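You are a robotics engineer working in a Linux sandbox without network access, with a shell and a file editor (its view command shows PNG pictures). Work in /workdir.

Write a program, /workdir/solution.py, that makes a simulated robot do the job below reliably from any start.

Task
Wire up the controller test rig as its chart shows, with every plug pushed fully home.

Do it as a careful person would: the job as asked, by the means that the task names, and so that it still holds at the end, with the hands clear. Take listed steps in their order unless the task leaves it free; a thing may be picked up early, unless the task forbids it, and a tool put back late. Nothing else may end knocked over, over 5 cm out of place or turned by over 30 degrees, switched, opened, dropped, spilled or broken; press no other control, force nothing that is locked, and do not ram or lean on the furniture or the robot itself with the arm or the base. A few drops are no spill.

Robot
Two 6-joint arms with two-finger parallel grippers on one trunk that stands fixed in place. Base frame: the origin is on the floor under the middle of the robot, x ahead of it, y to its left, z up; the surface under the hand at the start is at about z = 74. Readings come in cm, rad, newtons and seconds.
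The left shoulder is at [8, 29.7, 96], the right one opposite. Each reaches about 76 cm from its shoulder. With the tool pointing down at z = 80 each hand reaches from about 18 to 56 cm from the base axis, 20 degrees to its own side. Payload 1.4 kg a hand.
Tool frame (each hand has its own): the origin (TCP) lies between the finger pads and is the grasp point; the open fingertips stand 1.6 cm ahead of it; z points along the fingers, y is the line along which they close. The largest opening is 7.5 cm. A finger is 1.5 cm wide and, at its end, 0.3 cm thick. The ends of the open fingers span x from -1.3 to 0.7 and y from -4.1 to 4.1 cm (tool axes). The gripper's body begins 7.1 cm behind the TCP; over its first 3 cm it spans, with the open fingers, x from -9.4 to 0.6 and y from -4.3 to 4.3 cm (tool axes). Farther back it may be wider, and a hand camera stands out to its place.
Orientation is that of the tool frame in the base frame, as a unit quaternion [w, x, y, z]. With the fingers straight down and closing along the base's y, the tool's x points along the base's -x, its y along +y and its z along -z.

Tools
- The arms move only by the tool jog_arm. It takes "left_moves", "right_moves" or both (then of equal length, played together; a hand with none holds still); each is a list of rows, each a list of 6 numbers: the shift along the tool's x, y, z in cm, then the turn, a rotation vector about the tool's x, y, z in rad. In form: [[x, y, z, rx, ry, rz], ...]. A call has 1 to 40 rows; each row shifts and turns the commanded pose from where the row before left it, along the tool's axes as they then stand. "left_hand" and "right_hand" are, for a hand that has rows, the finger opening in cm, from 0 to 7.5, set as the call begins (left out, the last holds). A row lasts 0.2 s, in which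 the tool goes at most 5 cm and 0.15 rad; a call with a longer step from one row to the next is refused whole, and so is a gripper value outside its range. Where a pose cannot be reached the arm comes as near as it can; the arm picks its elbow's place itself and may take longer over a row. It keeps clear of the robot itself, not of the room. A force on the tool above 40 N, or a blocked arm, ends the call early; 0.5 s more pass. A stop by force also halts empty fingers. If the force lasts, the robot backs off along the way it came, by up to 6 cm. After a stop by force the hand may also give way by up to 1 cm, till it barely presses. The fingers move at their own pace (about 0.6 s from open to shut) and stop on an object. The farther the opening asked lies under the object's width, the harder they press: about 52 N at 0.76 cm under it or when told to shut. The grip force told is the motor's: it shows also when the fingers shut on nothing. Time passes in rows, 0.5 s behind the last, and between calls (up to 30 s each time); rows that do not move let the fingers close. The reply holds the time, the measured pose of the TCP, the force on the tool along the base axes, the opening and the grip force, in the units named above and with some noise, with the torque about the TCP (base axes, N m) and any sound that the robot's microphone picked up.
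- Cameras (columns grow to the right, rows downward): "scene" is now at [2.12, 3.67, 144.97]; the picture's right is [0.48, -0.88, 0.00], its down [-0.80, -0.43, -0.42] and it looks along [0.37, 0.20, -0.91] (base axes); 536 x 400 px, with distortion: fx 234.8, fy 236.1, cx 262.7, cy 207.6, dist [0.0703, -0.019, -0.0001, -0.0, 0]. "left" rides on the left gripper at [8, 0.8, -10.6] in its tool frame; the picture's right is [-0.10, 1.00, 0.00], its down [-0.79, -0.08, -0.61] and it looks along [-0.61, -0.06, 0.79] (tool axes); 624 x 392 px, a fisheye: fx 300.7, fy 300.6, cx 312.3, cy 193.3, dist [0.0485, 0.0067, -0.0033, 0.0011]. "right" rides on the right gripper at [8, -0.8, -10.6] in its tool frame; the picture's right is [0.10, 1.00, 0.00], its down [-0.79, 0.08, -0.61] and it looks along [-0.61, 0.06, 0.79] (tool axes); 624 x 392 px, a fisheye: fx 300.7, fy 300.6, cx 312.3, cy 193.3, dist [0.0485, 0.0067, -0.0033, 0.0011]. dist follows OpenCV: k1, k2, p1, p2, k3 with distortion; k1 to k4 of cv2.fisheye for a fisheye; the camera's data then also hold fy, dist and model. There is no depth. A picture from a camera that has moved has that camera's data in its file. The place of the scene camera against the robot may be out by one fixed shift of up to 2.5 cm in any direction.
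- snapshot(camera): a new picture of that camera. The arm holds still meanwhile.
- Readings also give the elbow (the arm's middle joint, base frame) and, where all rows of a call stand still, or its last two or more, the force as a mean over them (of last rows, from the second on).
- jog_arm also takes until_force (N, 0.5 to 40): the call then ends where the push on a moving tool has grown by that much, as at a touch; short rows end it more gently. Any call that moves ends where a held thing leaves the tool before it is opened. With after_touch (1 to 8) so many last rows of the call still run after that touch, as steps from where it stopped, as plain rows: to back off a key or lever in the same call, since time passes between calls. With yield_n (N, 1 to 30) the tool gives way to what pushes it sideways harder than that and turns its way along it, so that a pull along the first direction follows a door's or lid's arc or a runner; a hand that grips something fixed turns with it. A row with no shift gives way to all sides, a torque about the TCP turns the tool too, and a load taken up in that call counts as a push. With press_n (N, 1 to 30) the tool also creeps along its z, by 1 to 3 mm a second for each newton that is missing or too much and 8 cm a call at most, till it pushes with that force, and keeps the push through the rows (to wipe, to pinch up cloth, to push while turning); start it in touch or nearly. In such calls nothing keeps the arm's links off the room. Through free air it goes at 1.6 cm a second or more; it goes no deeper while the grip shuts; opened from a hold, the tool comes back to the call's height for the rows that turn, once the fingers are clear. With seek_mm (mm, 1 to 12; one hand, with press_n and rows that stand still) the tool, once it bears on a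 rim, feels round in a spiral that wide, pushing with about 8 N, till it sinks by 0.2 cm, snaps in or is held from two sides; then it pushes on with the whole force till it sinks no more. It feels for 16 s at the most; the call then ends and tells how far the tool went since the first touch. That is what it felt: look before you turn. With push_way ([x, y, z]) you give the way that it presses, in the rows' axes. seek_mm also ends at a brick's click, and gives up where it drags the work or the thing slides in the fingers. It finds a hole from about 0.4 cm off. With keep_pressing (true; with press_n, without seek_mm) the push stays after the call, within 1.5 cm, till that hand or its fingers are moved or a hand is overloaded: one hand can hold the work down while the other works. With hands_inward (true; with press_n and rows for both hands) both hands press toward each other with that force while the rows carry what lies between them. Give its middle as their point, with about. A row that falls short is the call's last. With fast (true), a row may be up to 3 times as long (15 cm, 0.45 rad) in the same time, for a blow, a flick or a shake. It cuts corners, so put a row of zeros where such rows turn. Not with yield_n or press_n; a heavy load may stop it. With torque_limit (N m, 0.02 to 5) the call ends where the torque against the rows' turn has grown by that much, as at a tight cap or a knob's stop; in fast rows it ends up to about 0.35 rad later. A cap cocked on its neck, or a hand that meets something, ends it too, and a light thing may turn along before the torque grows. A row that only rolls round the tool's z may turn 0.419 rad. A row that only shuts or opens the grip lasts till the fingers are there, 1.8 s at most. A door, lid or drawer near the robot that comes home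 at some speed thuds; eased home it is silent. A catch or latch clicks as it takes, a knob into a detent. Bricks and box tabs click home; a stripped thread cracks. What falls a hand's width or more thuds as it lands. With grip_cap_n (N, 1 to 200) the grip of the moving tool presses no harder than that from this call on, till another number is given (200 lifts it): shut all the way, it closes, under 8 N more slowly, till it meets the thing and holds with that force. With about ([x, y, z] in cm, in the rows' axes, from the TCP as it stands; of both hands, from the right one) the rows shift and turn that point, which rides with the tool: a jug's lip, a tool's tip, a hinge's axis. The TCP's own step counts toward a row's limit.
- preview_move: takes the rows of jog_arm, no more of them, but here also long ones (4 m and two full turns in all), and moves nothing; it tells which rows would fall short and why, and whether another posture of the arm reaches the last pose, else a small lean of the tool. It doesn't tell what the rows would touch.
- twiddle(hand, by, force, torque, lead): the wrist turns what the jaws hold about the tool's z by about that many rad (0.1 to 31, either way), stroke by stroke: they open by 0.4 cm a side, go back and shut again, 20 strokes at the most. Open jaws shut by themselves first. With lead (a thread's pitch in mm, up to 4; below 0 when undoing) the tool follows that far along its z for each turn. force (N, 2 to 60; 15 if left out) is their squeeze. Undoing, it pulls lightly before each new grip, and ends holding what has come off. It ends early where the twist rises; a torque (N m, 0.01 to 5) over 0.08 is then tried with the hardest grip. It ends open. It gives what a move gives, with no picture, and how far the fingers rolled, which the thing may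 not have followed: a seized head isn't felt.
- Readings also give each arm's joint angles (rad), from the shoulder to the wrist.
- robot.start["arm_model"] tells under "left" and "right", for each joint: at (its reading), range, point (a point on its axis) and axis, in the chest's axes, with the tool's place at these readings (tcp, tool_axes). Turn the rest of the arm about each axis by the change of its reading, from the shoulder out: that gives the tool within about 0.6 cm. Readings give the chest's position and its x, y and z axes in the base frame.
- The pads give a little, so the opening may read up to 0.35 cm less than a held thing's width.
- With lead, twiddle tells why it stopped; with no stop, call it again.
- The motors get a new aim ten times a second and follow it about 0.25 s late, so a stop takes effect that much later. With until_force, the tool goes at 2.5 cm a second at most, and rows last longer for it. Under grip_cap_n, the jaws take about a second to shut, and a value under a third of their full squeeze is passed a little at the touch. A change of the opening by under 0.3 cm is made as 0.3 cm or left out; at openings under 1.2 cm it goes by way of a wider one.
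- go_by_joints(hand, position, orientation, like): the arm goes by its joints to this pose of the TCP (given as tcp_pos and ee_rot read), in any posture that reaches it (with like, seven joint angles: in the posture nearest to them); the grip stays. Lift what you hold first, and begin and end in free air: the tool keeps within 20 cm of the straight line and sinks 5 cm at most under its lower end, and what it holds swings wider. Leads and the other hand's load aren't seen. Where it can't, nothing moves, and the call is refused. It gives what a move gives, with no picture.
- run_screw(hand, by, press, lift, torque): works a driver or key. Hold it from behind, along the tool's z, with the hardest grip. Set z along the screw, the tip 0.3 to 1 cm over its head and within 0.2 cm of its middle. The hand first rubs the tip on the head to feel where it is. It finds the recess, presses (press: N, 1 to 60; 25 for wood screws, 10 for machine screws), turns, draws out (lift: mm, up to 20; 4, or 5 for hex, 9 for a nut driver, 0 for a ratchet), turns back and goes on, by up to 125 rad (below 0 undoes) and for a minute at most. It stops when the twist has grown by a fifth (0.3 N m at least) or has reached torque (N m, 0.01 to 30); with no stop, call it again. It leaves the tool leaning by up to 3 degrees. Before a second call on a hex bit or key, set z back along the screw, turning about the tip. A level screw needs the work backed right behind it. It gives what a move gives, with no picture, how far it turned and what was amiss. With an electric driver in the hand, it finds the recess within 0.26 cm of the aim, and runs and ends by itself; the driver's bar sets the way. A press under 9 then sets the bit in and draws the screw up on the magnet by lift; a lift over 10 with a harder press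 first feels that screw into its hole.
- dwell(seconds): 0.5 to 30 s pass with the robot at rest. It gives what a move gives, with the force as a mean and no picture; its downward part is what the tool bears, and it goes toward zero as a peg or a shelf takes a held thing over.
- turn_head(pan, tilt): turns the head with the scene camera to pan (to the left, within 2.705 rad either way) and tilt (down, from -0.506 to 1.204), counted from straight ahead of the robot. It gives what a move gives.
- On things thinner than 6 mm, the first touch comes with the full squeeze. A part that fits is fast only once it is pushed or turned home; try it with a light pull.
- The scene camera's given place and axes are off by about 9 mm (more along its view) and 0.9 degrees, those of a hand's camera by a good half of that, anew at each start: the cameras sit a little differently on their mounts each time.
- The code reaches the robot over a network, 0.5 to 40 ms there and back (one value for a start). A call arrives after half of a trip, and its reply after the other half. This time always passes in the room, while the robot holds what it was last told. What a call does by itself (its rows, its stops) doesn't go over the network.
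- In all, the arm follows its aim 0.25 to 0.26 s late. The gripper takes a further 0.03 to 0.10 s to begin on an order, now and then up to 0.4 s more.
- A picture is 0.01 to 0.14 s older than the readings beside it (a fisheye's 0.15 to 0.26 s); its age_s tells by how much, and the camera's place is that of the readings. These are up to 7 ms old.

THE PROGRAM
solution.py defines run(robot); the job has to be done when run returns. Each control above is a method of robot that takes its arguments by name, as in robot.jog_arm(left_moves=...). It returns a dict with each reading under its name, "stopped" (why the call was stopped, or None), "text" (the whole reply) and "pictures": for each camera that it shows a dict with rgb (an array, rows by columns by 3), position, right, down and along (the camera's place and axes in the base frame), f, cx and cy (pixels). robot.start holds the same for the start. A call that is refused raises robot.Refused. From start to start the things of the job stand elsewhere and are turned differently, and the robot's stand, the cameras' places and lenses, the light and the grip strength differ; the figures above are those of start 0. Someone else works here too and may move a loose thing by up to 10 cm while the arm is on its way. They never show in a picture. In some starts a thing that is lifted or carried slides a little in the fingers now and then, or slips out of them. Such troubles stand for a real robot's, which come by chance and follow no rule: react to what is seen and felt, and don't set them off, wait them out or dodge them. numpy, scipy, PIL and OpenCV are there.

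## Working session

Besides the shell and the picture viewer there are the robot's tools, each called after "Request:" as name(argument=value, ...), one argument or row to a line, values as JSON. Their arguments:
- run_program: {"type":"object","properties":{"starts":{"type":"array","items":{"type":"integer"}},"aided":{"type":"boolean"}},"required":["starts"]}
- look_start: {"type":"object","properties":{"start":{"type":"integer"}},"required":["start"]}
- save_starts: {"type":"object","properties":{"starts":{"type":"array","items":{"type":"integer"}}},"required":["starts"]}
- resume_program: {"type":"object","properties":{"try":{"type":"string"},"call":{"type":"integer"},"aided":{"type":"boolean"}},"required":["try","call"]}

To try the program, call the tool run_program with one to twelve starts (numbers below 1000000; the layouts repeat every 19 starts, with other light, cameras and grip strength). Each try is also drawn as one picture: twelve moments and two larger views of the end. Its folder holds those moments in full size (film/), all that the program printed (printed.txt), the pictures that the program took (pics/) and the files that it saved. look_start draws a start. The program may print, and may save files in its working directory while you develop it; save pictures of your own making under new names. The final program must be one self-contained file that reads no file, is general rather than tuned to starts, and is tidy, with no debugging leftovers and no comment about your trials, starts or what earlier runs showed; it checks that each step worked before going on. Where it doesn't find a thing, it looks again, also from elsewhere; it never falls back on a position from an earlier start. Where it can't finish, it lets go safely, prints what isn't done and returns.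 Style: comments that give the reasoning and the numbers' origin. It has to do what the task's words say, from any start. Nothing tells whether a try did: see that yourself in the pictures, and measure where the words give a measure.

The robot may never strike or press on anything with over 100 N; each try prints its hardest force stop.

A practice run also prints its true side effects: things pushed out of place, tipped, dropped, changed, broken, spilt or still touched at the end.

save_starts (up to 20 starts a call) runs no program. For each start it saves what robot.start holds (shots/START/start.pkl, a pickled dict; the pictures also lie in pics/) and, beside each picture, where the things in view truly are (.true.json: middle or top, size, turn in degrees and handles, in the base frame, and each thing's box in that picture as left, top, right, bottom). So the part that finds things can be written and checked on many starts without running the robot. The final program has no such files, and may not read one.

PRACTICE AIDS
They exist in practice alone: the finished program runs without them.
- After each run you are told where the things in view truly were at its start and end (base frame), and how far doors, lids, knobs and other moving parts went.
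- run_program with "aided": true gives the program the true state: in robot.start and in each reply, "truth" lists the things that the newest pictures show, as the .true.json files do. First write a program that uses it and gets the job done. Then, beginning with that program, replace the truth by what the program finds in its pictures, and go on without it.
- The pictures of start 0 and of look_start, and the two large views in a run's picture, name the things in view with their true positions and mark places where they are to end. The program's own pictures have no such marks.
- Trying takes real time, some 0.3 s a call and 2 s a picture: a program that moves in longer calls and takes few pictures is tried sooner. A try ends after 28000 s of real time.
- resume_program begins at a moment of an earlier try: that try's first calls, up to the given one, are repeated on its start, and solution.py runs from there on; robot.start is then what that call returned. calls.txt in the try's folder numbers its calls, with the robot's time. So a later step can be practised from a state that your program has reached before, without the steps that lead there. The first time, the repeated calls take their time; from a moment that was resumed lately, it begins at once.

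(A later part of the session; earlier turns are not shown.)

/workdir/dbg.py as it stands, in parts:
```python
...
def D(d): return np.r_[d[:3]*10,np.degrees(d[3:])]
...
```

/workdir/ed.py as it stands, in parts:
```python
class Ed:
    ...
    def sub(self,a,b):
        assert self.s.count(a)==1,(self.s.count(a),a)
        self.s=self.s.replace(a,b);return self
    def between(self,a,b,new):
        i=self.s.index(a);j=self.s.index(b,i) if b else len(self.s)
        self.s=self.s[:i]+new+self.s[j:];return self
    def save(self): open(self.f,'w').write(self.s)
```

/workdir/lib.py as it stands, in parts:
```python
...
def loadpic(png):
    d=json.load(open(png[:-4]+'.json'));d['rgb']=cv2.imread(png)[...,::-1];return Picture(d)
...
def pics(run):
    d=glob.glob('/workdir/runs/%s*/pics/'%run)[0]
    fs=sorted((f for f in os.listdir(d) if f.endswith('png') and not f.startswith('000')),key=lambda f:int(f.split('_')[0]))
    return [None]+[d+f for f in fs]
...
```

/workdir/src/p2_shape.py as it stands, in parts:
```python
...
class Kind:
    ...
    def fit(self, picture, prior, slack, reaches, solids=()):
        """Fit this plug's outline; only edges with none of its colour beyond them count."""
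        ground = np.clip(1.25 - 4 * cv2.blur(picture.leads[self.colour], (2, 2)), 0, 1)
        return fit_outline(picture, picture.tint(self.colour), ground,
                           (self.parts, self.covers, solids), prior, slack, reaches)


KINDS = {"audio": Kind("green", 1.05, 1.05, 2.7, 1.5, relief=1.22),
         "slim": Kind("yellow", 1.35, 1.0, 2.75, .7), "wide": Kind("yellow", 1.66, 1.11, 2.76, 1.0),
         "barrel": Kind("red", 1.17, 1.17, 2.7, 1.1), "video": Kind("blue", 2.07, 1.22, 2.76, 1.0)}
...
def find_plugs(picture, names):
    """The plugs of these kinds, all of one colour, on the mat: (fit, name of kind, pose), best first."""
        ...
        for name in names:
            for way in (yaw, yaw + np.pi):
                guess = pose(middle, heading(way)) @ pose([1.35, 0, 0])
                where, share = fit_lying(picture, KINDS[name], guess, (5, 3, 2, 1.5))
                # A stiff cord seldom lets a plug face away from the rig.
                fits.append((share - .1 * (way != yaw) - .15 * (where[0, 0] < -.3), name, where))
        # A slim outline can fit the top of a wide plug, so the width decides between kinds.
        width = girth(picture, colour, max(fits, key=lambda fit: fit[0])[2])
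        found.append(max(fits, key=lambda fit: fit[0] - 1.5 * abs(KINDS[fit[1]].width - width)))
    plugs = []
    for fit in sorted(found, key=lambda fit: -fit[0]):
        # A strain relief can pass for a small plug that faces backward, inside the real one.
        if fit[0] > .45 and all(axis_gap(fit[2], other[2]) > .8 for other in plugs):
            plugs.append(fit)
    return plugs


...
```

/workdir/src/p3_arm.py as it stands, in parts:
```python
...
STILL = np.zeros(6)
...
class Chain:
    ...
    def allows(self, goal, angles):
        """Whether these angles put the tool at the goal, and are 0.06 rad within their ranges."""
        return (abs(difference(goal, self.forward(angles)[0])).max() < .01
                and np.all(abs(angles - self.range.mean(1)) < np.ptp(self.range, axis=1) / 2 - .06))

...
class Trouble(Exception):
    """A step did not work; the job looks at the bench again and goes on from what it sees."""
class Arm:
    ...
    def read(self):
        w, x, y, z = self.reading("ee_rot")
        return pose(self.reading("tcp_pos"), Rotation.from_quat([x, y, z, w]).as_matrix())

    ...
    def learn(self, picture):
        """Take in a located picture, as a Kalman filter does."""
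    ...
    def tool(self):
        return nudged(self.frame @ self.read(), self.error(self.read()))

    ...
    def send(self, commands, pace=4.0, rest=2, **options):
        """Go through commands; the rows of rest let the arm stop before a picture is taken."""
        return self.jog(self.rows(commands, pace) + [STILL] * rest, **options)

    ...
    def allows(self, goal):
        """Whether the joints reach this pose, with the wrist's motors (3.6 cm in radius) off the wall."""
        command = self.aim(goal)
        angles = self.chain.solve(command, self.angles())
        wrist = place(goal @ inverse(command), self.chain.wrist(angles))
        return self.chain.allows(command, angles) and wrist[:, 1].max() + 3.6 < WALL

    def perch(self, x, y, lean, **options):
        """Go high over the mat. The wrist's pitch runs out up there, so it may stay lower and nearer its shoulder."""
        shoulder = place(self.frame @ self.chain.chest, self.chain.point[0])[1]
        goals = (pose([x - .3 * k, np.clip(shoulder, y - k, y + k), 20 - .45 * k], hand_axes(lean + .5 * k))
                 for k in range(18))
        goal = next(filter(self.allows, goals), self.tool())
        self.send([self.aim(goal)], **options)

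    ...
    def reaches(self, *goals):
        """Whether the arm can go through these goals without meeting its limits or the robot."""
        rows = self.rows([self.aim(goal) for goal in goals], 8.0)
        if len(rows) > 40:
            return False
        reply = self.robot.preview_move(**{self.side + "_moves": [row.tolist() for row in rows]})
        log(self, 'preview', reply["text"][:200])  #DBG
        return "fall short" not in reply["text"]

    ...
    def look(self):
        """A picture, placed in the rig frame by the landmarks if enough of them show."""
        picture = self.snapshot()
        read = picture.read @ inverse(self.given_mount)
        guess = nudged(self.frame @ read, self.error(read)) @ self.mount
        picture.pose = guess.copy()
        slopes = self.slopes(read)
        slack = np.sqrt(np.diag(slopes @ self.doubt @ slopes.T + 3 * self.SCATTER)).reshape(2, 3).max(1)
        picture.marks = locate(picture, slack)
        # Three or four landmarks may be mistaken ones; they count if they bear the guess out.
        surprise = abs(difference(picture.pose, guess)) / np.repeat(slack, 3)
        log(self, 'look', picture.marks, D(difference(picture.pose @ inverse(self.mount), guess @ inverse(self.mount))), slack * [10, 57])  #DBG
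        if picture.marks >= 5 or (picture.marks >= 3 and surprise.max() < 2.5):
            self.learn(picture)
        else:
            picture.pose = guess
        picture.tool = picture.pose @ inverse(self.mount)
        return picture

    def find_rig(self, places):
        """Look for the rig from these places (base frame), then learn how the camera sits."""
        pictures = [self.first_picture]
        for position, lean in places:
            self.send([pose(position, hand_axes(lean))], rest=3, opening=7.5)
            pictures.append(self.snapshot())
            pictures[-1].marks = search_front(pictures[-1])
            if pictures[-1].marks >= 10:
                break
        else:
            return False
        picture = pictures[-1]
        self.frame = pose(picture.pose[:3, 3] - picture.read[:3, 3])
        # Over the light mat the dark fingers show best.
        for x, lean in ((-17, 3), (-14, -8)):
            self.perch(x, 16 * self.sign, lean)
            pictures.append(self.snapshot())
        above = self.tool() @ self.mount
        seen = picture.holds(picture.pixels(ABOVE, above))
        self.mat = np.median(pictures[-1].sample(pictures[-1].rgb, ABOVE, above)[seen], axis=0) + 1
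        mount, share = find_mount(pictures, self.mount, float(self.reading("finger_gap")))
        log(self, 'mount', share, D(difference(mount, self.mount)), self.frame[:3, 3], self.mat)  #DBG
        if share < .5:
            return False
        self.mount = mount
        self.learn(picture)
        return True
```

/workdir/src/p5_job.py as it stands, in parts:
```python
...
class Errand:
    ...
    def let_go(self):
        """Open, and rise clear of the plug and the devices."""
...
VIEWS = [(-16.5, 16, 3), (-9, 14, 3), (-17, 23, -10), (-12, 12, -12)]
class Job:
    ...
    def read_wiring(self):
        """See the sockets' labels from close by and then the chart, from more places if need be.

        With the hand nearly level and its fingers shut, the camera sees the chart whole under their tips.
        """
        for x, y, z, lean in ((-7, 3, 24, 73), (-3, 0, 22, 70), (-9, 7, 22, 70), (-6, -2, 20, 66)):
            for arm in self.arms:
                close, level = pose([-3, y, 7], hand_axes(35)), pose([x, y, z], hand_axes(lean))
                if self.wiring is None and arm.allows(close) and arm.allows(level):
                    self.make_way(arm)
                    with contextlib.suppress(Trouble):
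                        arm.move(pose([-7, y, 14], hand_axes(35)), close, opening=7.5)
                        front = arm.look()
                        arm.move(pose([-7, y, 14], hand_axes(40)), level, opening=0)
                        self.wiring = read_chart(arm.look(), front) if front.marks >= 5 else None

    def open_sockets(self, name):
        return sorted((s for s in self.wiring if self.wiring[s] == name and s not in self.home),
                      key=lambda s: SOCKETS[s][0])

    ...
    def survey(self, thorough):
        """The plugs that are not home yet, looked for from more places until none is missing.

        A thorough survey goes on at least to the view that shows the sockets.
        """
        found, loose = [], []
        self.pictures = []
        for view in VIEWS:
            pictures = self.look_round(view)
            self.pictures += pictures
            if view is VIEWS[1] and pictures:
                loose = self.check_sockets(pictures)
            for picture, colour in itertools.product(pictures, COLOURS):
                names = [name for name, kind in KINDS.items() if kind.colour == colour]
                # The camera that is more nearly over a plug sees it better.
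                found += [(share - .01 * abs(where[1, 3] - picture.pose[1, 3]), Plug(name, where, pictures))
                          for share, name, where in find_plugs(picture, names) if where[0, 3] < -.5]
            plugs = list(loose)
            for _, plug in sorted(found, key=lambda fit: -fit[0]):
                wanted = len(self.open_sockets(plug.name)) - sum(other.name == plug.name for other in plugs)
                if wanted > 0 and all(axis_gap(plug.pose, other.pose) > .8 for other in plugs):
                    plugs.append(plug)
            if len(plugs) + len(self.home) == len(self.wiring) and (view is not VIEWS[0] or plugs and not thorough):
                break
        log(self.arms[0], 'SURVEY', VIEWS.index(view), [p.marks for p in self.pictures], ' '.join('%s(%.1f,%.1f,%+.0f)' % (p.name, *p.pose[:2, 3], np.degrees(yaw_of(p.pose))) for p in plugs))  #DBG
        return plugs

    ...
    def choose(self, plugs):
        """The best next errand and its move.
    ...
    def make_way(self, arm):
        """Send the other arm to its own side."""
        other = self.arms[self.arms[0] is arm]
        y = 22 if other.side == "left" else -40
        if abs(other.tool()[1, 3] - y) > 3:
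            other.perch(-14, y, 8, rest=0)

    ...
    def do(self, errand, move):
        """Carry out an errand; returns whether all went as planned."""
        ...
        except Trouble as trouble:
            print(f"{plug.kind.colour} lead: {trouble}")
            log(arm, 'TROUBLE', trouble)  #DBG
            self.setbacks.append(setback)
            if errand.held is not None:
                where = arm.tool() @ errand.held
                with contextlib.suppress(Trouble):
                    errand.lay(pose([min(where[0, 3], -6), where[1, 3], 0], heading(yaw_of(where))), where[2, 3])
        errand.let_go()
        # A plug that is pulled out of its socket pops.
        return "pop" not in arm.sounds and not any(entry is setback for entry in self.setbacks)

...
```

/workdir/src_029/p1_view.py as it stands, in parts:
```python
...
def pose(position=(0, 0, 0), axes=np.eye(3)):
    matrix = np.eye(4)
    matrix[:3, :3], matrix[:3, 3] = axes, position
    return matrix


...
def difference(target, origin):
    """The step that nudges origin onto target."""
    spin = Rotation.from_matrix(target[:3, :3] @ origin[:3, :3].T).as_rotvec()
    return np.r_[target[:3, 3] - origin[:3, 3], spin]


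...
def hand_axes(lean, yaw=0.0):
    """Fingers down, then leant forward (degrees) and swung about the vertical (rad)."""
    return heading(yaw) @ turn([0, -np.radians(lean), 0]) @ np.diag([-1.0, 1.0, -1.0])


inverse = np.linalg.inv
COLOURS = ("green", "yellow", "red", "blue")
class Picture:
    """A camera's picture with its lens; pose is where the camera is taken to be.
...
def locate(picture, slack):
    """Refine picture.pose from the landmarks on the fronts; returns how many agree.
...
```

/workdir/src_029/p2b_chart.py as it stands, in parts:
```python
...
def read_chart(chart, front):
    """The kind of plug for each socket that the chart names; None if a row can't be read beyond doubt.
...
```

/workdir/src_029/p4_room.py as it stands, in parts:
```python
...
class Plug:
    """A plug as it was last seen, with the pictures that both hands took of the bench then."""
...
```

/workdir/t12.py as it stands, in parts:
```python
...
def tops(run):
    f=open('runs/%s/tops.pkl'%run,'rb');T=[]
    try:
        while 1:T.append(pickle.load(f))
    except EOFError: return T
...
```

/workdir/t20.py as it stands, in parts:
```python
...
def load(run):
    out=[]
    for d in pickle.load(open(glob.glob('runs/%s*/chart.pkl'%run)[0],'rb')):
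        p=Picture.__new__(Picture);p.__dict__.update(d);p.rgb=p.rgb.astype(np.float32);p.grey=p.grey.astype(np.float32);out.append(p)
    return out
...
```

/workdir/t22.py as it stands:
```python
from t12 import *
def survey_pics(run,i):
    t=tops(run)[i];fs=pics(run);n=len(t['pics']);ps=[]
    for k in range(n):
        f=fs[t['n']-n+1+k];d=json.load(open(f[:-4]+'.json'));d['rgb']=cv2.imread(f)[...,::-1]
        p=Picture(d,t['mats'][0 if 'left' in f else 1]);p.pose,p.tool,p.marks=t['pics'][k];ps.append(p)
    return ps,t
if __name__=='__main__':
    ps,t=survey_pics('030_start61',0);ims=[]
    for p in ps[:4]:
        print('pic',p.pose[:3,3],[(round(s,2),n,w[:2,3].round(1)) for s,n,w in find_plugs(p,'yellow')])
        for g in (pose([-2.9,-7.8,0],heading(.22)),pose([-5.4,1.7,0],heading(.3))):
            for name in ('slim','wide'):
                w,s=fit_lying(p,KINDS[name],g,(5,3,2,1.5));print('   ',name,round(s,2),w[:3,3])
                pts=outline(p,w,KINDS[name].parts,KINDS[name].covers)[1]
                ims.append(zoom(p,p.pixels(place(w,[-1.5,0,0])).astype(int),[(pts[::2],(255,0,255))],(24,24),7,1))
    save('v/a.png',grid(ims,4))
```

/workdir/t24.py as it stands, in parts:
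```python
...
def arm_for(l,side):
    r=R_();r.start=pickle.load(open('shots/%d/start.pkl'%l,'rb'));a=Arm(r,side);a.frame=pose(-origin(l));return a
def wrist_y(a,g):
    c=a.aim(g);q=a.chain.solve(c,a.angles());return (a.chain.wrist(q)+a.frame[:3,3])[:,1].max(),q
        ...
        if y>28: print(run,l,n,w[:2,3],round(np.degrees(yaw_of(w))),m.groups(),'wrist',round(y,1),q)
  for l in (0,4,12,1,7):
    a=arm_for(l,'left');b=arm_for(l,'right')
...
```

```bash
cd /workdir && python - <<'E'
from ed import Ed
Ed('src/p3_arm.py').sub('''        else:
            return False
        picture = pictures[-1]
''','''        else:
            raise Trouble("the test rig was not found")
        picture = pictures[-1]
''').sub('''        if share < .5:
            return False
        self.mount = mount
        self.learn(picture)
        return True
''','''        if share < .5:
            raise Trouble(f"the {self.side} hand's camera does not show its fingers")
        self.mount = mount
        self.learn(picture)
''').save()
Ed('src/p5_job.py').sub('''            for picture, colour in itertools.product(pictures, COLOURS):
                names = [name for name, kind in KINDS.items() if kind.colour == colour]
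                # The camera that is more nearly over a plug sees it better.
                found += [(share - .01 * abs(where[1, 3] - picture.pose[1, 3]), Plug(name, where, pictures))
                          for share, name, where in find_plugs(picture, names) if where[0, 3] < -.5]
''','''            for picture, colour in itertools.product(pictures, COLOURS):
                names = [name for name, kind in KINDS.items() if kind.colour == colour and self.open_sockets(name)]
                for share, name, where in find_plugs(picture, names) if names else ():
                    # The camera that is more nearly over a plug sees it better.
                    share -= .01 * abs(where[1, 3] - picture.pose[1, 3])
                    found += [(share, Plug(name, where, pictures))] * bool(where[0, 3] < -.5)
''').sub('''                    found += [(share, Plug(name, where, pictures))] * bool(where[0, 3] < -.5)
''','''                    if where[0, 3] < -.5:
                        found.append((share, Plug(name, where, pictures)))
''').sub('''                        self.wiring = read_chart(arm.look(), front) if front.marks >= 5 else None
''','''                        self.wiring = read_chart(arm.look(), front) if front.marks >= 5 else None
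        if self.wiring is None:
            raise Trouble("the chart could not be read")
''').between('''        errand.let_go()
''',None,'''        finally:
            errand.let_go()
        # A plug that is pulled out of its socket pops.
        return "pop" not in arm.sounds and not any(entry is setback for entry in self.setbacks)

    def find_rig(self):
        for arm in self.arms:
            # Leant forward, a hand's camera sees the whole bench past its fingers.
            arm.send([pose([32, 28 * arm.sign, 97], hand_axes(20))], rest=0)
        for arm, other, sides in zip(self.arms, self.arms[::-1], ((22, 30, 12), (-6, 2, -16))):
            arm.find_rig([([34, y, 93], 35) for y in sides])
            self.make_way(other)

    def wire(self):
        """Look, do the best errand and look again, till the pictures show all plugs home."""
        thorough = False
        # Eight plugs take 8 to 13 errands; 30 leave room for mishaps.
        for _ in range(30):
            choice = self.choose(self.survey(thorough))
            if len(self.home) == len(self.wiring) or (thorough and choice is None):
                break
            thorough = choice is None or not self.do(*choice)
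        missing = [socket for socket in self.wiring if socket not in self.home]
        if missing:
            raise Trouble("no plug is home in " + ", ".join(missing))


def run(robot):
    job = Job(robot)
    try:
        job.find_rig()
        job.read_wiring()
        job.wire()
        print("All plugs are home.")
    except (Trouble, robot.Refused) as trouble:
        print(f"Not done: {trouble}.")
''').save()
E
cat > t26.py <<'E'
from t22 import *
from multiprocessing import Pool
def one(a):
    run,i=a
    t=tops(run)[i];d={n:w for n,w,s in t['plugs'] if not s}
    if not ('slim' in d and 'wide' in d): return []
    try: ps,t=survey_pics(run,i)
    except Exception: return []
    out=[]
    for k,p in enumerate(ps):
        for s,n,w in find_plugs(p,['slim','wide']):
            true=min(('slim','wide'),key=lambda m:np.linalg.norm(d[m][:2,3]-w[:2,3]))
            e=np.linalg.norm(d[true][:2,3]-w[:2,3])
            out.append((run,i,k,n,true,round(s,2),round(e,2)))
    return out
jobs=[]
for d in sorted(glob.glob('runs/02[89]*')+glob.glob('runs/030*')):
    r=os.path.basename(d)
    if r!='030_start61': jobs+=[(r,i) for i in range(len(tops(r)))]
with Pool(2) as p: R=sum(p.map(one,jobs),[])
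print(len(R),[r for r in R if r[3]!=r[4] or r[6]>.5])
for i in (0,1,3):
  ps,t=survey_pics('030_start61',i)
  for p in ps: print([(round(s,2),n,w[:2,3].round(1)) for s,n,w in find_plugs(p,['slim','wide'])])
E
python t26.py; sed -i 's/^  for l in (0,4,12,1,7):/  for l in (0,4,12,1,7):/' t24.py; cat > t27.py <<'E'
from t24 import *
for l in (0,4,12,1,7):
    a=arm_for(l,'left');b=arm_for(l,'right')
    for arm in (a,b): arm.send=lambda c,arm=arm,**o: setattr(arm,'got',arm.frame@c[0])
    for v in VIEWS+[(-14,22,8),(-17,16,3),(-14,16,-8),(-14,40,8)]:
        if v[1]<30: a.perch(*v)
        b.perch(v[0],-v[1],v[2]);g,h=a.got,b.got;print(l,v,g[:3,3],a.allows(g),round(wrist_y(a,g)[0],1),h[:3,3],b.allows(h))
E
python t27.py
```

```text
542 [('028_start39', 2, 0, 'slim', 'wide', np.float64(0.97), np.float64(25.36)), ('028_start39', 2, 0, 'wide', 'wide', np.float64(0.9), np.float64(32.78))]
[(np.float64(1.0), 'slim', array([-2.9, -7.8])), (np.float64(0.65), 'slim', array([-5.3,  1. ]))]
[(np.float64(0.86), 'slim', array([-5.4,  1.3])), (np.float64(0.85), 'wide', array([-3.1, -7.6]))]
[(np.float64(0.87), 'slim', array([-5.3,  1.1])), (np.float64(0.6), 'wide', array([-3. , -7.9]))]
[(np.float64(0.91), 'slim', array([-5.3,  1.4])), (np.float64(0.66), 'wide', array([-3.1, -7.5]))]
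[(np.float64(0.92), 'slim', array([-2.9, -7.9])), (np.float64(0.58), 'slim', array([-5.2,  0.7]))]
[(np.float64(0.9), 'slim', array([-5.4,  1.4])), (np.float64(0.69), 'wide', array([-3.1, -7.5]))]
[(np.float64(0.98), 'slim', array([-2.9, -7.9])), (np.float64(0.67), 'slim', array([-5.3,  1. ]))]
[(np.float64(0.88), 'slim', array([-5.4,  1.3])), (np.float64(0.58), 'wide', array([-3.1, -7.5]))]
[(np.float64(0.78), 'slim', array([-5.3,  1.1])), (np.float64(0.6), 'wide', array([-3. , -7.9]))]
[(np.float64(0.87), 'wide', array([-3. , -7.6])), (np.float64(0.85), 'slim', array([-5.4,  1.4]))]
[(np.float64(0.88), 'slim', array([-5.3,  1.1])), (np.float64(0.66), 'wide', array([-3. , -7.9]))]
[(np.float64(0.89), 'slim', array([-5.3,  1.4])), (np.float64(0.78), 'wide', array([-3. , -7.5]))]
[(np.float64(0.71), 'slim', array([-2.9, -8.4])), (np.float64(0.62), 'slim', array([-5.3,  1. ]))]
[(np.float64(0.83), 'slim', array([-5.3,  1.4])), (np.float64(0.61), 'wide', array([-3.1, -7.5]))]
[(np.float64(0.95), 'slim', array([-2.9, -7.9])), (np.float64(0.73), 'slim', array([-5.3,  1. ]))]
[(np.float64(0.9), 'slim', array([-5.3,  1.4])), (np.float64(0.66), 'wide', array([-3.1, -7.5]))]
[(np.float64(0.67), 'slim', array([-5.3,  1.1])), (np.float64(0.57), 'wide', array([-3. , -7.9]))]
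[(np.float64(0.86), 'slim', array([-5.4,  1.4])), (np.float64(0.85), 'wide', array([-3.1, -7.6]))]
[(np.float64(0.88), 'slim', array([-5.3,  1.1])), (np.float64(0.69), 'wide', array([-3. , -7.8]))]
[(np.float64(0.92), 'slim', array([-5.3,  1.4])), (np.float64(0.67), 'wide', array([-3.1, -7.5]))]
[(np.float64(0.61), 'slim', array([-3., -8.])), (np.float64(0.56), 'slim', array([-5.3,  1.1]))]
[(np.float64(0.83), 'slim', array([-5.3,  1.4])), (np.float64(0.58), 'wide', array([-3.1, -7.5]))]
[(np.float64(0.95), 'slim', array([-2.9, -8. ])), (np.float64(0.71), 'slim', array([-5.3,  1. ]))]
[(np.float64(0.92), 'slim', array([-5.3,  1.4])), (np.float64(0.58), 'wide', array([-3.1, -7.5]))]
0 (-16.5, 16, 3) [-16.5  16.   20. ] True 16.1 [-16.5 -16.   20. ] True
0 (-9, 14, 3) [-9. 14. 20.] True 14.0 [ -9.9  -17.    18.65] True
0 (-17, 23, -10) [-17.  23.  20.] True 24.8 [-17.3  -24.    19.55] True
0 (-12, 12, -12) [-12.9   15.    18.65] True 15.0 [-14.1  -19.    16.85] True
0 (-14, 22, 8) [-14.  22.  20.] True 23.7 [-14. -22.  20.] True
0 (-17, 16, 3) [-17.  16.  20.] True 16.1 [-17. -16.  20.] True
0 (-14, 16, -8) [-14.  16.  20.] True 16.1 [-15.2 -20.   18.2] True
0 (-14, 40, 8) [-14.  16.  20.] True 16.1 [-14. -40.  20.] True
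4 (-16.5, 16, 3) [-16.5  16.   20. ] True 18.4 [-18.   -21.    17.75] True
4 (-9, 14, 3) [-9. 14. 20.] True 15.6 [-12.  -24.   15.5] True
4 (-17, 23, -10) [-17.9   20.    18.65] True 23.0 [-18.8 -29.   17.3] True
4 (-12, 12, -12) [-13.8   6.   17.3] True 6.1 [-16.2 -26.   13.7] True
4 (-14, 22, 8) [-14.  22.  20.] True 25.4 [-14.6 -24.   19.1] True
4 (-17, 16, 3) [-17.  16.  20.] True 18.4 [-18.5  -21.    17.75] True
4 (-14, 16, -8) [-14.6  14.   19.1] True 15.7 [-17.  -26.   15.5] True
4 (-14, 40, 8) [-14.6  14.   19.1] True 15.7 [-14. -40.  20.] True
12 (-16.5, 16, 3) [-16.5  16.   20. ] True 18.7 [-17.4  -19.    18.65] True
12 (-9, 14, 3) [-9. 14. 20.] True 15.8 [-11.1  -21.    16.85] True
12 (-17, 23, -10) [-17.  23.  20.] True 26.8 [-18.2 -27.   18.2] True
12 (-12, 12, -12) [-12.9    9.    18.65] True 9.7 [-15.3  -23.    15.05] True
12 (-14, 22, 8) [-14.  22.  20.] True 25.8 [-14. -22.  20.] True
12 (-17, 16, 3) [-17.  16.  20.] True 18.8 [-17.9  -19.    18.65] True
12 (-14, 16, -8) [-14.  16.  20.] True 18.3 [-16.1  -23.    16.85] True
12 (-14, 40, 8) [-14.  16.  20.] True 18.3 [-14. -40.  20.] True
1 (-16.5, 16, 3) [-16.5  16.   20. ] True 17.5 [-16.8  -17.    19.55] True
1 (-9, 14, 3) [-9. 14. 20.] True 14.8 [-10.5  -19.    17.75] True
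1 (-17, 23, -10) [-17.  23.  20.] True 25.9 [-17.6 -25.   19.1] True
1 (-12, 12, -12) [-12.9   10.49  18.65] True 10.5 [-14.7  -21.    15.95] True
1 (-14, 22, 8) [-14.  22.  20.] True 24.8 [-14. -22.  20.] True
1 (-17, 16, 3) [-17.  16.  20.] True 17.5 [-17.3  -17.    19.55] True
1 (-14, 16, -8) [-14.  16.  20.] True 17.2 [-15.5  -21.    17.75] True
1 (-14, 40, 8) [-14.  16.  20.] True 17.2 [-14. -40.  20.] True
7 (-16.5, 16, 3) [-16.5  16.   20. ] True 16.0 [-16.5 -16.   20. ] True
7 (-9, 14, 3) [-9. 14. 20.] True 14.1 [ -9.3  -15.    19.55] True
7 (-17, 23, -10) [-17.  23.  20.] True 23.6 [-17. -23.  20.] True
7 (-12, 12, -12) [-12.9   15.    18.65] True 14.8 [-13.8 -18.   17.3] True
7 (-14, 22, 8) [-14.  22.  20.] True 22.4 [-14. -22.  20.] True
7 (-17, 16, 3) [-17.  16.  20.] True 16.1 [-17. -16.  20.] True
7 (-14, 16, -8) [-14.  16.  20.] True 15.9 [-14.6 -18.   19.1] True
7 (-14, 40, 8) [-14.  16.  20.] True 15.9 [-14. -40.  20.] True
```

```bash
cd /workdir && python - <<'E'
from ed import Ed
Ed('src/p2_shape.py').sub('''        found.append(max(fits, key=lambda fit: fit[0] - 1.5 * abs(KINDS[fit[1]].width - width)))
''','''        found.append(min(fits, key=lambda fit: (abs(KINDS[fit[1]].width - width), -fit[0])))
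''').save()
E
python t26.py | head -9; grep SURVEY runs/028_start39/log.txt | cut -c1-200 | head -4; sed -i 's/for s,n,w in find_plugs(p,.yellow.)/for s,n,w in find_plugs(p,["slim","wide"])/' t22.py; python t22.py > /dev/null
```

```text
542 [('028_start39', 2, 0, 'slim', 'wide', np.float64(0.97), np.float64(25.36)), ('028_start39', 2, 0, 'wide', 'wide', np.float64(0.9), np.float64(32.78))]
[(np.float64(0.65), 'slim', array([-5.3,  1. ])), (np.float64(0.55), 'wide', array([-2.9, -7.9]))]
[(np.float64(0.86), 'slim', array([-5.4,  1.3])), (np.float64(0.85), 'wide', array([-3.1, -7.6]))]
[(np.float64(0.87), 'slim', array([-5.3,  1.1])), (np.float64(0.6), 'wide', array([-3. , -7.9]))]
[(np.float64(0.91), 'slim', array([-5.3,  1.4])), (np.float64(0.66), 'wide', array([-3.1, -7.5]))]
[(np.float64(0.92), 'slim', array([-2.9, -7.9])), (np.float64(0.58), 'slim', array([-5.2,  0.7]))]
[(np.float64(0.9), 'slim', array([-5.4,  1.4])), (np.float64(0.69), 'wide', array([-3.1, -7.5]))]
[(np.float64(0.67), 'slim', array([-5.3,  1. ])), (np.float64(0.59), 'wide', array([-2.9, -8.1]))]
[(np.float64(0.88), 'slim', array([-5.4,  1.3])), (np.float64(0.58), 'wide', array([-3.1, -7.5]))]
38 l #10 SURVEY 0 [21, 19] audio(-11.7,17.6,+11) audio(-9.6,8.6,+6) barrel(-8.8,-7.7,+26) video(-12.7,-16.9,+12) barrel(-12.9,0.5,+26) slim(-10.3,13.5,+5) wide(-9.1,4.5,+5) video(-10.8,-26.0,+9)
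80 l #21 SURVEY 0 [20, 20] audio(-11.7,17.6,+11) slim(-10.3,13.5,+4) audio(-9.5,8.7,+6) barrel(-8.8,-7.7,+27) video(-8.1,-20.5,-2) barrel(-12.9,0.5,+26) video(-10.8,-26.0,+9) wide(-9.1,4.3,+1)
160 l #42 SURVEY 1 [19, 20] barrel(-5.7,-9.3,+13) video(-8.1,-20.5,-3) video(-10.8,-26.0,+10) audio(-9.6,8.7,+7) audio(-11.7,17.7,+12) wide(-9.1,4.5,+4) slim(-10.3,13.6,+7)
240 l #66 SURVEY 3 [17, 19, 12, 14] barrel(-5.8,-9.3,+13) video(-6.5,-19.4,-4) slim(-9.0,4.5,+4) audio(-9.6,8.7,+7) audio(-11.7,17.7,+11)
```

View /workdir/v/a.png

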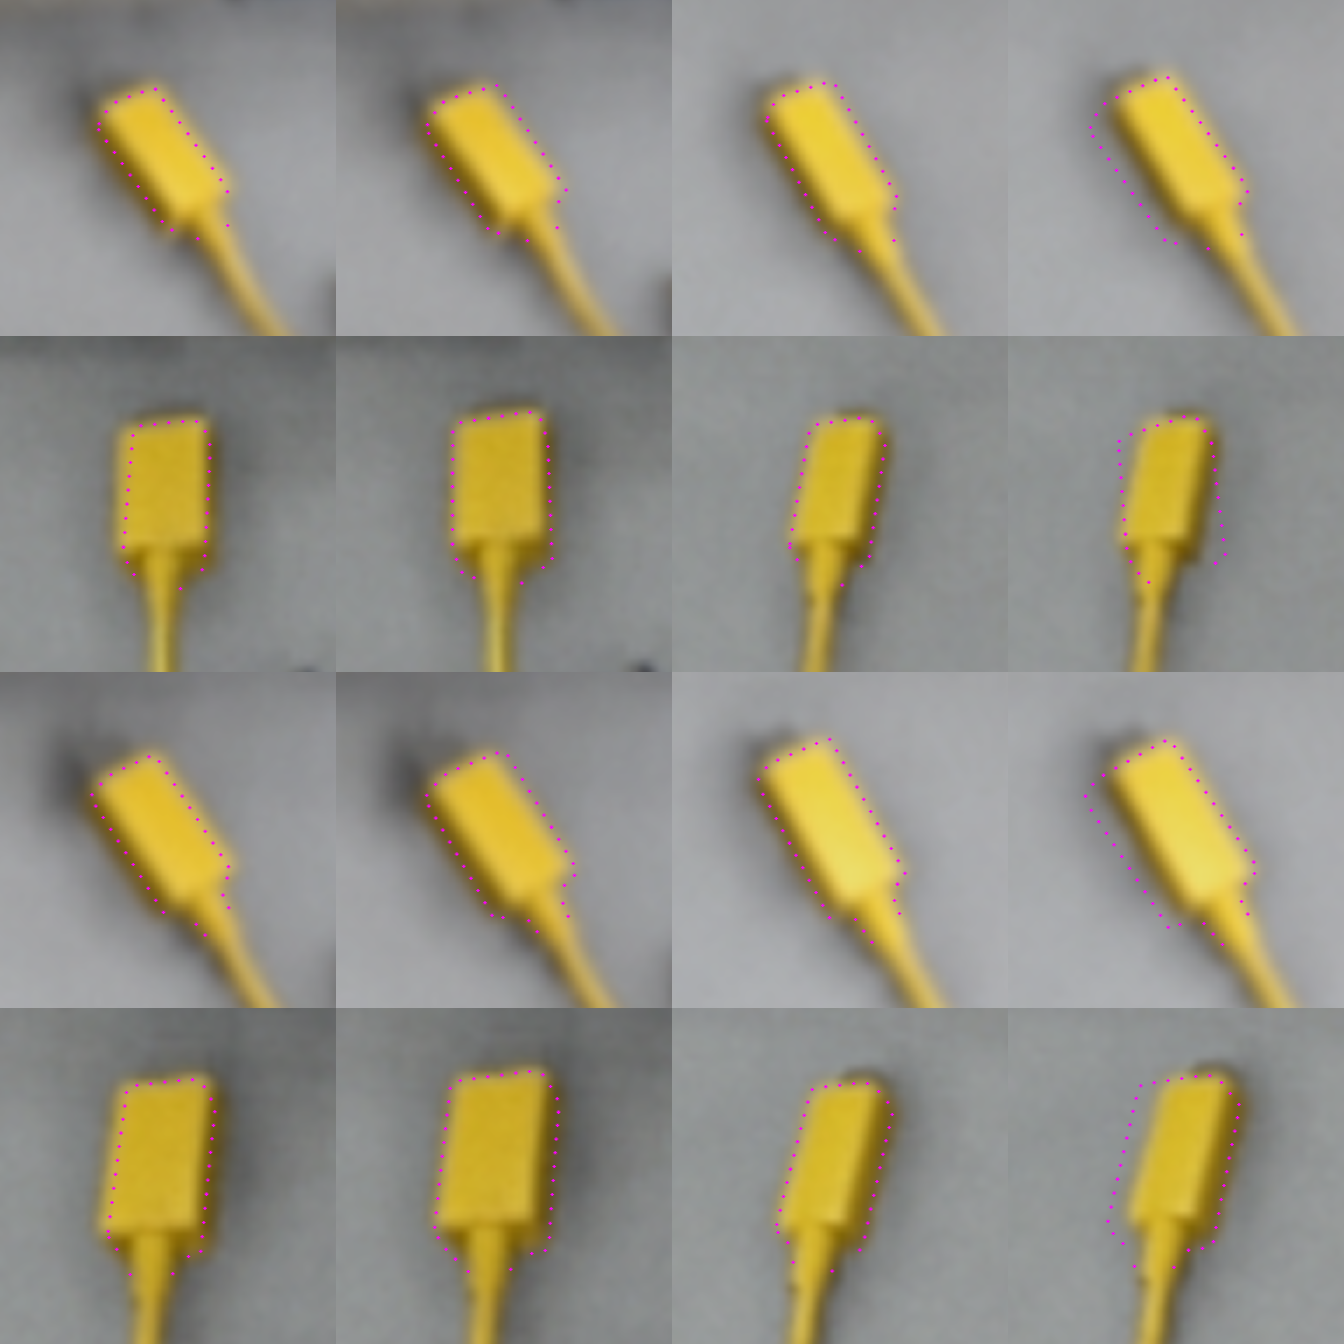

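```bash
cd /workdir && grep -E " (look|SURVEY|CHOSEN|RESULT|TROUBLE|MISS) " runs/028_start39/log.txt | cut -c1-190 | head -70; echo; grep -h SURVEY runs/02[5-9]*/log.txt runs/030*/log.txt | awk '{v=$5; s=$0; sub(/^[^[]*\[/,"",s); sub(/\].*/,"",s); n=split(s,a,","); if (n!=2*(v+1)) print}' | cut -c1-80
```

```text
33 l #8 look 0 [0. 0. 0. 0. 0. 0.] [4.18 0.97]
38 l #10 SURVEY 0 [21, 19] audio(-11.7,17.6,+11) audio(-9.6,8.6,+6) barrel(-8.8,-7.7,+26) video(-12.7,-16.9,+12) barrel(-12.9,0.5,+26) slim(-10.3,13.5,+5) wide(-9.1,4.5,+5) video(-10.8,-26.0
38 l #10 CHOSEN video VIDEO cost 7.4 room 3.00 False shed 0.0 22 1.9 0 False [ -8.   -20.51   0.63]
80 l #21 SURVEY 0 [20, 20] audio(-11.7,17.6,+11) slim(-10.3,13.5,+4) audio(-9.5,8.7,+6) barrel(-8.8,-7.7,+27) video(-8.1,-20.5,-2) barrel(-12.9,0.5,+26) video(-10.8,-26.0,+9) wide(-9.1,4.3,+
80 l #21 CHOSEN barrel POWER cost 2.6 room 3.00 False shed 0.0 40 1.9 0 False 
145 l #38 RESULT POWER snap 19 [-0.01  0.01  0.05] [-0.7 -1.7 -0.4]
152 l #39 look 0 [0. 0. 0. 0. 0. 0.] [3.62 0.72]
160 l #41 look 0 [0. 0. 0. 0. 0. 0.] [3.62 0.72]
160 l #42 SURVEY 1 [19, 20] barrel(-5.7,-9.3,+13) video(-8.1,-20.5,-3) video(-10.8,-26.0,+10) audio(-9.6,8.7,+7) audio(-11.7,17.7,+12) wide(-9.1,4.5,+4) slim(-10.3,13.6,+7)
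158 r #42 CHOSEN video IN cost 2.6 room 3.00 False shed 0.0 40 1.9 0 False 
214 r #58 RESULT IN snap 19 [ 0.04  0.09 -0.01] [-1.7  0.  -4.1]
223 l #59 look 0 [0. 0. 0. 0. 0. 0.] [3.62 0.72]
229 l #61 look 0 [0. 0. 0. 0. 0. 0.] [3.62 0.72]
234 l #63 look 2 [ 3.22 -0.45 -0.22 -0.1  -0.42  0.76] [3.66 0.74]
240 l #65 look 0 [0. 0. 0. 0. 0. 0.] [3.6  0.73]
240 l #66 SURVEY 3 [17, 19, 12, 14] barrel(-5.8,-9.3,+13) video(-6.5,-19.4,-4) slim(-9.0,4.5,+4) audio(-9.6,8.7,+7) audio(-11.7,17.7,+11)
240 l #66 CHOSEN audio HEADSET cost 1.2 room 2.13 False shed 0.0 40 1.9 0 False 
247 l #67 look 11 [ 4.07  1.52  2.09 -0.   -1.01  0.34] [3.6  0.71]
298 l #82 RESULT HEADSET snap 22 [ 0.08 -0.1   0.07] [-4.2 -0.8 -2.2]
305 l #83 look 18 [ 4.43  0.89  1.82 -0.01 -1.24 -0.59] [3.56 0.71]
305 l #84 SURVEY 0 [18, 16] audio(-7.9,7.1,-21) video(-6.5,-19.5,-5) barrel(-5.8,-9.3,+13) slim(-10.1,13.5,-4) wide(-9.1,4.5,+6)
305 l #84 CHOSEN slim DATA cost 1.5 room 3.00 False shed 0.0 40 1.9 0 False 
362 l #99 RESULT DATA snap 16 [-0.13 -0.01  0.05] [-1.  -1.2 -2.5]
369 l #101 SURVEY 0 [17, 16] audio(-7.8,6.6,-38) barrel(-5.8,-9.3,+13) video(-6.5,-19.4,-4) wide(-8.8,3.8,-25)
369 l #101 CHOSEN audio AUDIO cost 1.3 room 1.39 False shed 0.0 40 1.9 0 False 
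432 l #118 RESULT AUDIO snap 19 [-0.08 -0.01  0.04] [-2.3  0.3  0. ]
439 l #120 SURVEY 0 [16, 15] barrel(-5.7,-9.3,+13) video(-6.5,-19.5,-4) wide(-8.8,3.8,-26)
439 l #120 CHOSEN wide PAD 2 cost 1.2 room 3.00 False shed 0.0 40 1.9 0 False 
516 l #141 RESULT PAD 2 snap 22 [-0.13  0.01  0.04] [-1.2  0.1 -3. ]
524 l #142 look 3 [ 2.62 -1.92 -2.25  0.11 -0.09  0.16] [3.52 0.7 ]
524 l #143 SURVEY 0 [14] video(-6.5,-19.5,-4) barrel(-5.8,-9.3,+12)
524 l #143 CHOSEN barrel 12 V cost 1.4 room 3.00 False shed 0.0 40 2.2 0 False 
533 l #144 look 14 [ 1.84  2.92  5.71 -0.07 -1.26  0.05] [3.48 0.69]
585 l #160 RESULT 12 V snap 19 [-0.06 -0.01  0.09] [-2.2 -1.5  3.1]
593 l #161 look 14 [ 4.57  2.55  1.87  0.1  -1.    0.93] [3.51 0.7 ]
593 l #162 SURVEY 0 [14, 13] video(-6.5,-19.5,-5)
593 l #162 CHOSEN video VIDEO cost 0.3 room 1.16 False shed 0.0 40 1.9 0 False 
651 l #178 RESULT VIDEO  3 [-1.   -0.02 -0.03] [-3.9  1.3 -0.8]
684 l #187 RESULT VIDEO snap 19 [-0.31  0.04  0.08] [-0.8 -1.9  2.6]
692 l #188 look 15 [ 4.69  2.37  1.26  0.18 -1.01  0.71] [3.5 0.7]
701 l #191 SURVEY 1 [15, 12, 15, 14] 

150 l #41 SURVEY 0 [20] barrel(-5.9,-9.3,+12) video(-8.1,-20.3,-1) audio(-9.5,8.
643 l #177 SURVEY 1 [15, 16, 13] 
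372 l #100 SURVEY 0 [16] wide(-9.4,1.7,-8) audio(-6.5,20.2,+37) slim(-7.7,11.0,-
440 l #119 SURVEY 0 [15] audio(-6.5,20.4,+47) audio(-12.8,26.7,+49) slim(-5.9,12
728 l #201 SURVEY 1 [13, 14, 10] 
672 l #185 SURVEY 1 [12, 15, 13] 
109 l #30 SURVEY 0 [20] barrel(-3.8,-4.5,-3) barrel(-3.1,4.6,-4) video(-5.5,-26.
183 l #51 SURVEY 0 [18] barrel(-3.7,-4.5,-3) barrel(-3.1,4.7,-3) wide(-11.0,2.4,
313 l #85 SURVEY 0 [17] barrel(-6.4,-13.9,+15) video(-4.7,-18.8,-1) barrel(-8.8,
377 l #103 SURVEY 0 [15] barrel(-6.0,-14.6,-7) video(-4.7,-18.8,-0) video(-4.6,-
441 l #121 SURVEY 0 [14] barrel(-6.0,-14.6,-7) video(-4.6,-18.8,-2)
366 l #98 SURVEY 0 [16] wide(-9.4,1.7,-9) audio(-6.5,20.2,+37) slim(-7.7,11.0,-5
438 l #118 SURVEY 0 [15] audio(-6.5,20.5,+46) audio(-12.7,26.8,+49) slim(-5.9,12
595 l #161 SURVEY 0 [15] slim(-4.0,7.0,-43)
1327 l #362 SURVEY 1 [13, 13] 
376 l #101 SURVEY 1 [17, 15] wide(-9.4,1.6,-8) audio(-6.5,20.2,+37) slim(-7.7,11
351 l #93 SURVEY 0 [17] wide(-9.4,1.7,-8) audio(-6.5,20.1,+37) slim(-7.7,11.0,-5
375 l #100 SURVEY 0 [15] barrel(-6.3,-2.0,-6) barrel(-5.0,7.1,-7) audio(-8.1,20.
160 l #42 SURVEY 1 [19, 20] barrel(-5.7,-9.3,+13) video(-8.1,-20.5,-3) video(-10
240 l #66 SURVEY 3 [17, 19, 12, 14] barrel(-5.8,-9.3,+13) video(-6.5,-19.4,-4) s
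524 l #143 SURVEY 0 [14] video(-6.5,-19.5,-4) barrel(-5.8,-9.3,+12)
276 l #74 SURVEY 0 [18] barrel(-5.1,-14.3,-3) barrel(-5.1,-5.2,+2) video(-6.4,-2
423 l #115 SURVEY 0 [15] barrel(-5.1,-14.3,-4) barrel(-5.1,-5.2,+2) audio(-6.4,3
567 l #156 SURVEY 0 [14] barrel(-5.1,-14.5,-6)
632 l #176 SURVEY 1 [13, 15, 14] 
346 l #92 SURVEY 0 [13] barrel(-8.7,-11.6,+14) video(-8.6,-18.6,+21) barrel(-10.
414 l #111 SURVEY 0 [12] barrel(-7.4,-12.9,-7) video(-8.6,-18.6,+21) video(-5.2,
561 l #153 SURVEY 0 [12] video(-5.1,-27.8,-30)
627 l #174 SURVEY 1 [14] 
645 l #180 SURVEY 0 [14] wide(-8.1,4.6,-25)
484 l #133 SURVEY 0 [16] barrel(-6.0,-11.3,+4) video(-9.2,-20.6,-16) video(-11.8
551 l #152 SURVEY 0 [14] barrel(-6.0,-11.3,+4) video(-8.8,-20.3,-8)
608 l #169 SURVEY 0 [13] video(-8.8,-20.3,-8)
677 l #190 SURVEY 1 [13, 15] 
693 l #188 SURVEY 1 [12, 13] 
618 l #168 SURVEY 1 [12, 14, 14] 
703 l #194 SURVEY 1 [13, 14] 
498 l #139 SURVEY 0 [14] audio(-15.2,19.6,+59) slim(-5.1,13.9,+23)
296 l #82 SURVEY 0 [17] barrel(-6.4,-13.9,+15) barrel(-8.8,-5.0,+15) video(-4.7,
155 l #42 SURVEY 0 [17] barrel(-5.7,-9.3,+13) video(-8.1,-20.5,-2) audio(-9.6,8.
223 l #61 SURVEY 0 [19] barrel(-5.7,-9.3,+13) video(-6.5,-19.6,-5) audio(-9.6,8.
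386 l #106 SURVEY 0 [16] barrel(-3.2,-17.5,-17) audio(-9.5,8.7,+7) slim(-10.3,13
724 l #200 SURVEY 0 [13] barrel(-3.2,-17.5,-17)
374 l #98 SURVEY 0 [17] barrel(-4.9,-14.4,-1) video(-6.4,-24.0,-25) barrel(-5.1,
411 l #108 SURVEY 1 [16, 19] barrel(-4.9,-14.4,-1) barrel(-5.1,-5.2,+2) video(-3
476 l #127 SURVEY 0 [16] barrel(-4.9,-14.4,-1) barrel(-5.1,-5.2,+2) audio(-5.2,2
2026 l #546 SURVEY 0 [14] barrel(-4.9,-4.1,+0) wide(-2.8,-6.7,+16) video(-5.1,-2
824 l #222 SURVEY 0 [13] barrel(-3.6,-3.2,+20)
897 l #243 SURVEY 1 [12, 13] 
```

```bash
cd /workdir && cat > t28.py <<'E'
from t22 import *
run='028_start39';fs=pics(run);T=tops(run)
ref=T[1];pr=loadpic(fs[20]);F=ref['pics'][0][0]@inverse(pr.read)
for i in (20,39,41,59,61,83,142,161):
    d=json.load(open(fs[i][:-4]+'.json'));d['rgb']=cv2.imread(fs[i])[...,::-1]
    p=Picture(d,ref['mats'][0]);g=F@p.read
    out=[]
    for sl in ((.36,.0125),(1,.04)):
        p.pose=g.copy();m=locate(p,sl);out+=[m,D(difference(p.pose,g))]
    print(i,os.path.basename(fs[i]),*out)
E
python t28.py; grep -E " #(3[5-9]|4[01]) " runs/028_start39/log.txt | cut -c1-200
```

```text
20 064_left.png 20 [-0.06 -0.05  0.02  0.01 -0.    0.01] 20 [-0.06 -0.05  0.01  0.01 -0.01  0.01]
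39 118_left.png 18 [ 0.49  0.91  0.1  -0.17  0.03  0.2 ] 18 [ 0.6   0.94  0.16 -0.18  0.05  0.19]
41 123_left.png 21 [-0.23 -3.64 -1.25 -0.1  -0.29 -0.02] 21 [-0.44 -3.66 -1.36 -0.09 -0.33 -0.01]
59 171_left.png 19 [ 0.67  0.7  -1.25 -0.54 -0.08 -0.26] 19 [ 0.63  0.82 -1.45 -0.56 -0.1  -0.28]
61 176_left.png 17 [-0.12 -3.55 -1.2  -0.41 -0.24 -0.18] 17 [-0.38 -3.57 -1.35 -0.4  -0.29 -0.18]
83 233_left.png 18 [ 0.22  0.81 -0.74 -0.42 -0.08 -0.02] 18 [ 0.14  0.91 -0.94 -0.43 -0.11 -0.03]
142 381_left.png 17 [ 0.02  0.34 -0.11 -0.24 -0.02  0.08] 17 [-0.03  0.36 -0.17 -0.24 -0.03  0.08]
161 429_left.png 14 [ 0.37  0.83 -0.24 -0.1  -0.06  0.12] 14 [ 0.27  0.96 -0.49 -0.12 -0.1   0.11]
132 l #35 watch 18 0.64 sh [-0.64 -4.6   0.02] rot [ 0.51  0.33 -0.1 ] c [-1.9   0.01 -0.52]
132 l #35 push 7  [0.46 0.   0.01] trim [0. 0. 0.] [-5.1 -1.  -1.1] None
136 l #36 watch 18 0.67 sh [-0.53 -4.6   0.01] rot [0.11 0.01 0.02] c [-1.9   0.01 -0.51]
136 l #36 push 12  [0.57 0.   0.01] trim [0. 0. 0.] [-7.8 -0.4 -2.5] None
139 l #37 watch 18 0.65 sh [-0.45 -4.59  0.03] rot [0.03 0.3  0.2 ] c [-1.9   0.01 -0.51]
139 l #37 push 16  [0.65 0.01 0.02] trim [0. 0. 0.] [-13.2   0.3  -3.9] None
143 l #37 jog 13 None  snap [-10.   -0.5  -7.2] [0.02 0.39 0.  ] [-2.48 -4.6   1.2 ] [ 0.43  0.5   2.16 -0.18  1.84  0.29]
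143 l #38 watch 18 0.62 sh [-0.01 -4.59  0.05] rot [0.04 1.15 0.54] c [-1.88  0.01 -0.5 ]
143 l #38 push 19 snap [1.09 0.02 0.03] trim [0. 0. 0.] [-10.   -0.5  -7.2] None
145 l #38 RESULT POWER snap 19 [-0.01  0.01  0.05] [-0.7 -1.7 -0.4]
152 l #39 look 0 [0. 0. 0. 0. 0. 0.] [3.62 0.72]
160 l #41 look 0 [0. 0. 0. 0. 0. 0.] [3.62 0.72]
```

```bash
cd /workdir && python - <<'E'
from ed import Ed
Ed('src/p3_arm.py').sub('''        picture.marks = locate(picture, slack)
        # Three or four''','''        picture.marks = locate(picture, slack)
        if picture.marks < 5:
            # The guess may be worse than thought: a load bends the wrist by more than its motors read.
            again = copy.copy(picture)
            again.pose = guess.copy()
            again.marks = locate(again, 3 * slack)
            picture = again if again.marks >= 5 else picture
        # Three or four''').sub('''        goal = next(filter(self.allows, goals), self.tool())
''','''        self.residue = STILL
        goal = next(filter(self.allows, goals), self.tool())
''').save()
E
cp -r src src_031; (echo "SEED=0;RATES={'slide':(.15,6)}"; cat stress.py) > exp.py; ./build.sh exp.py
```

```text
1855 solution.py
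```

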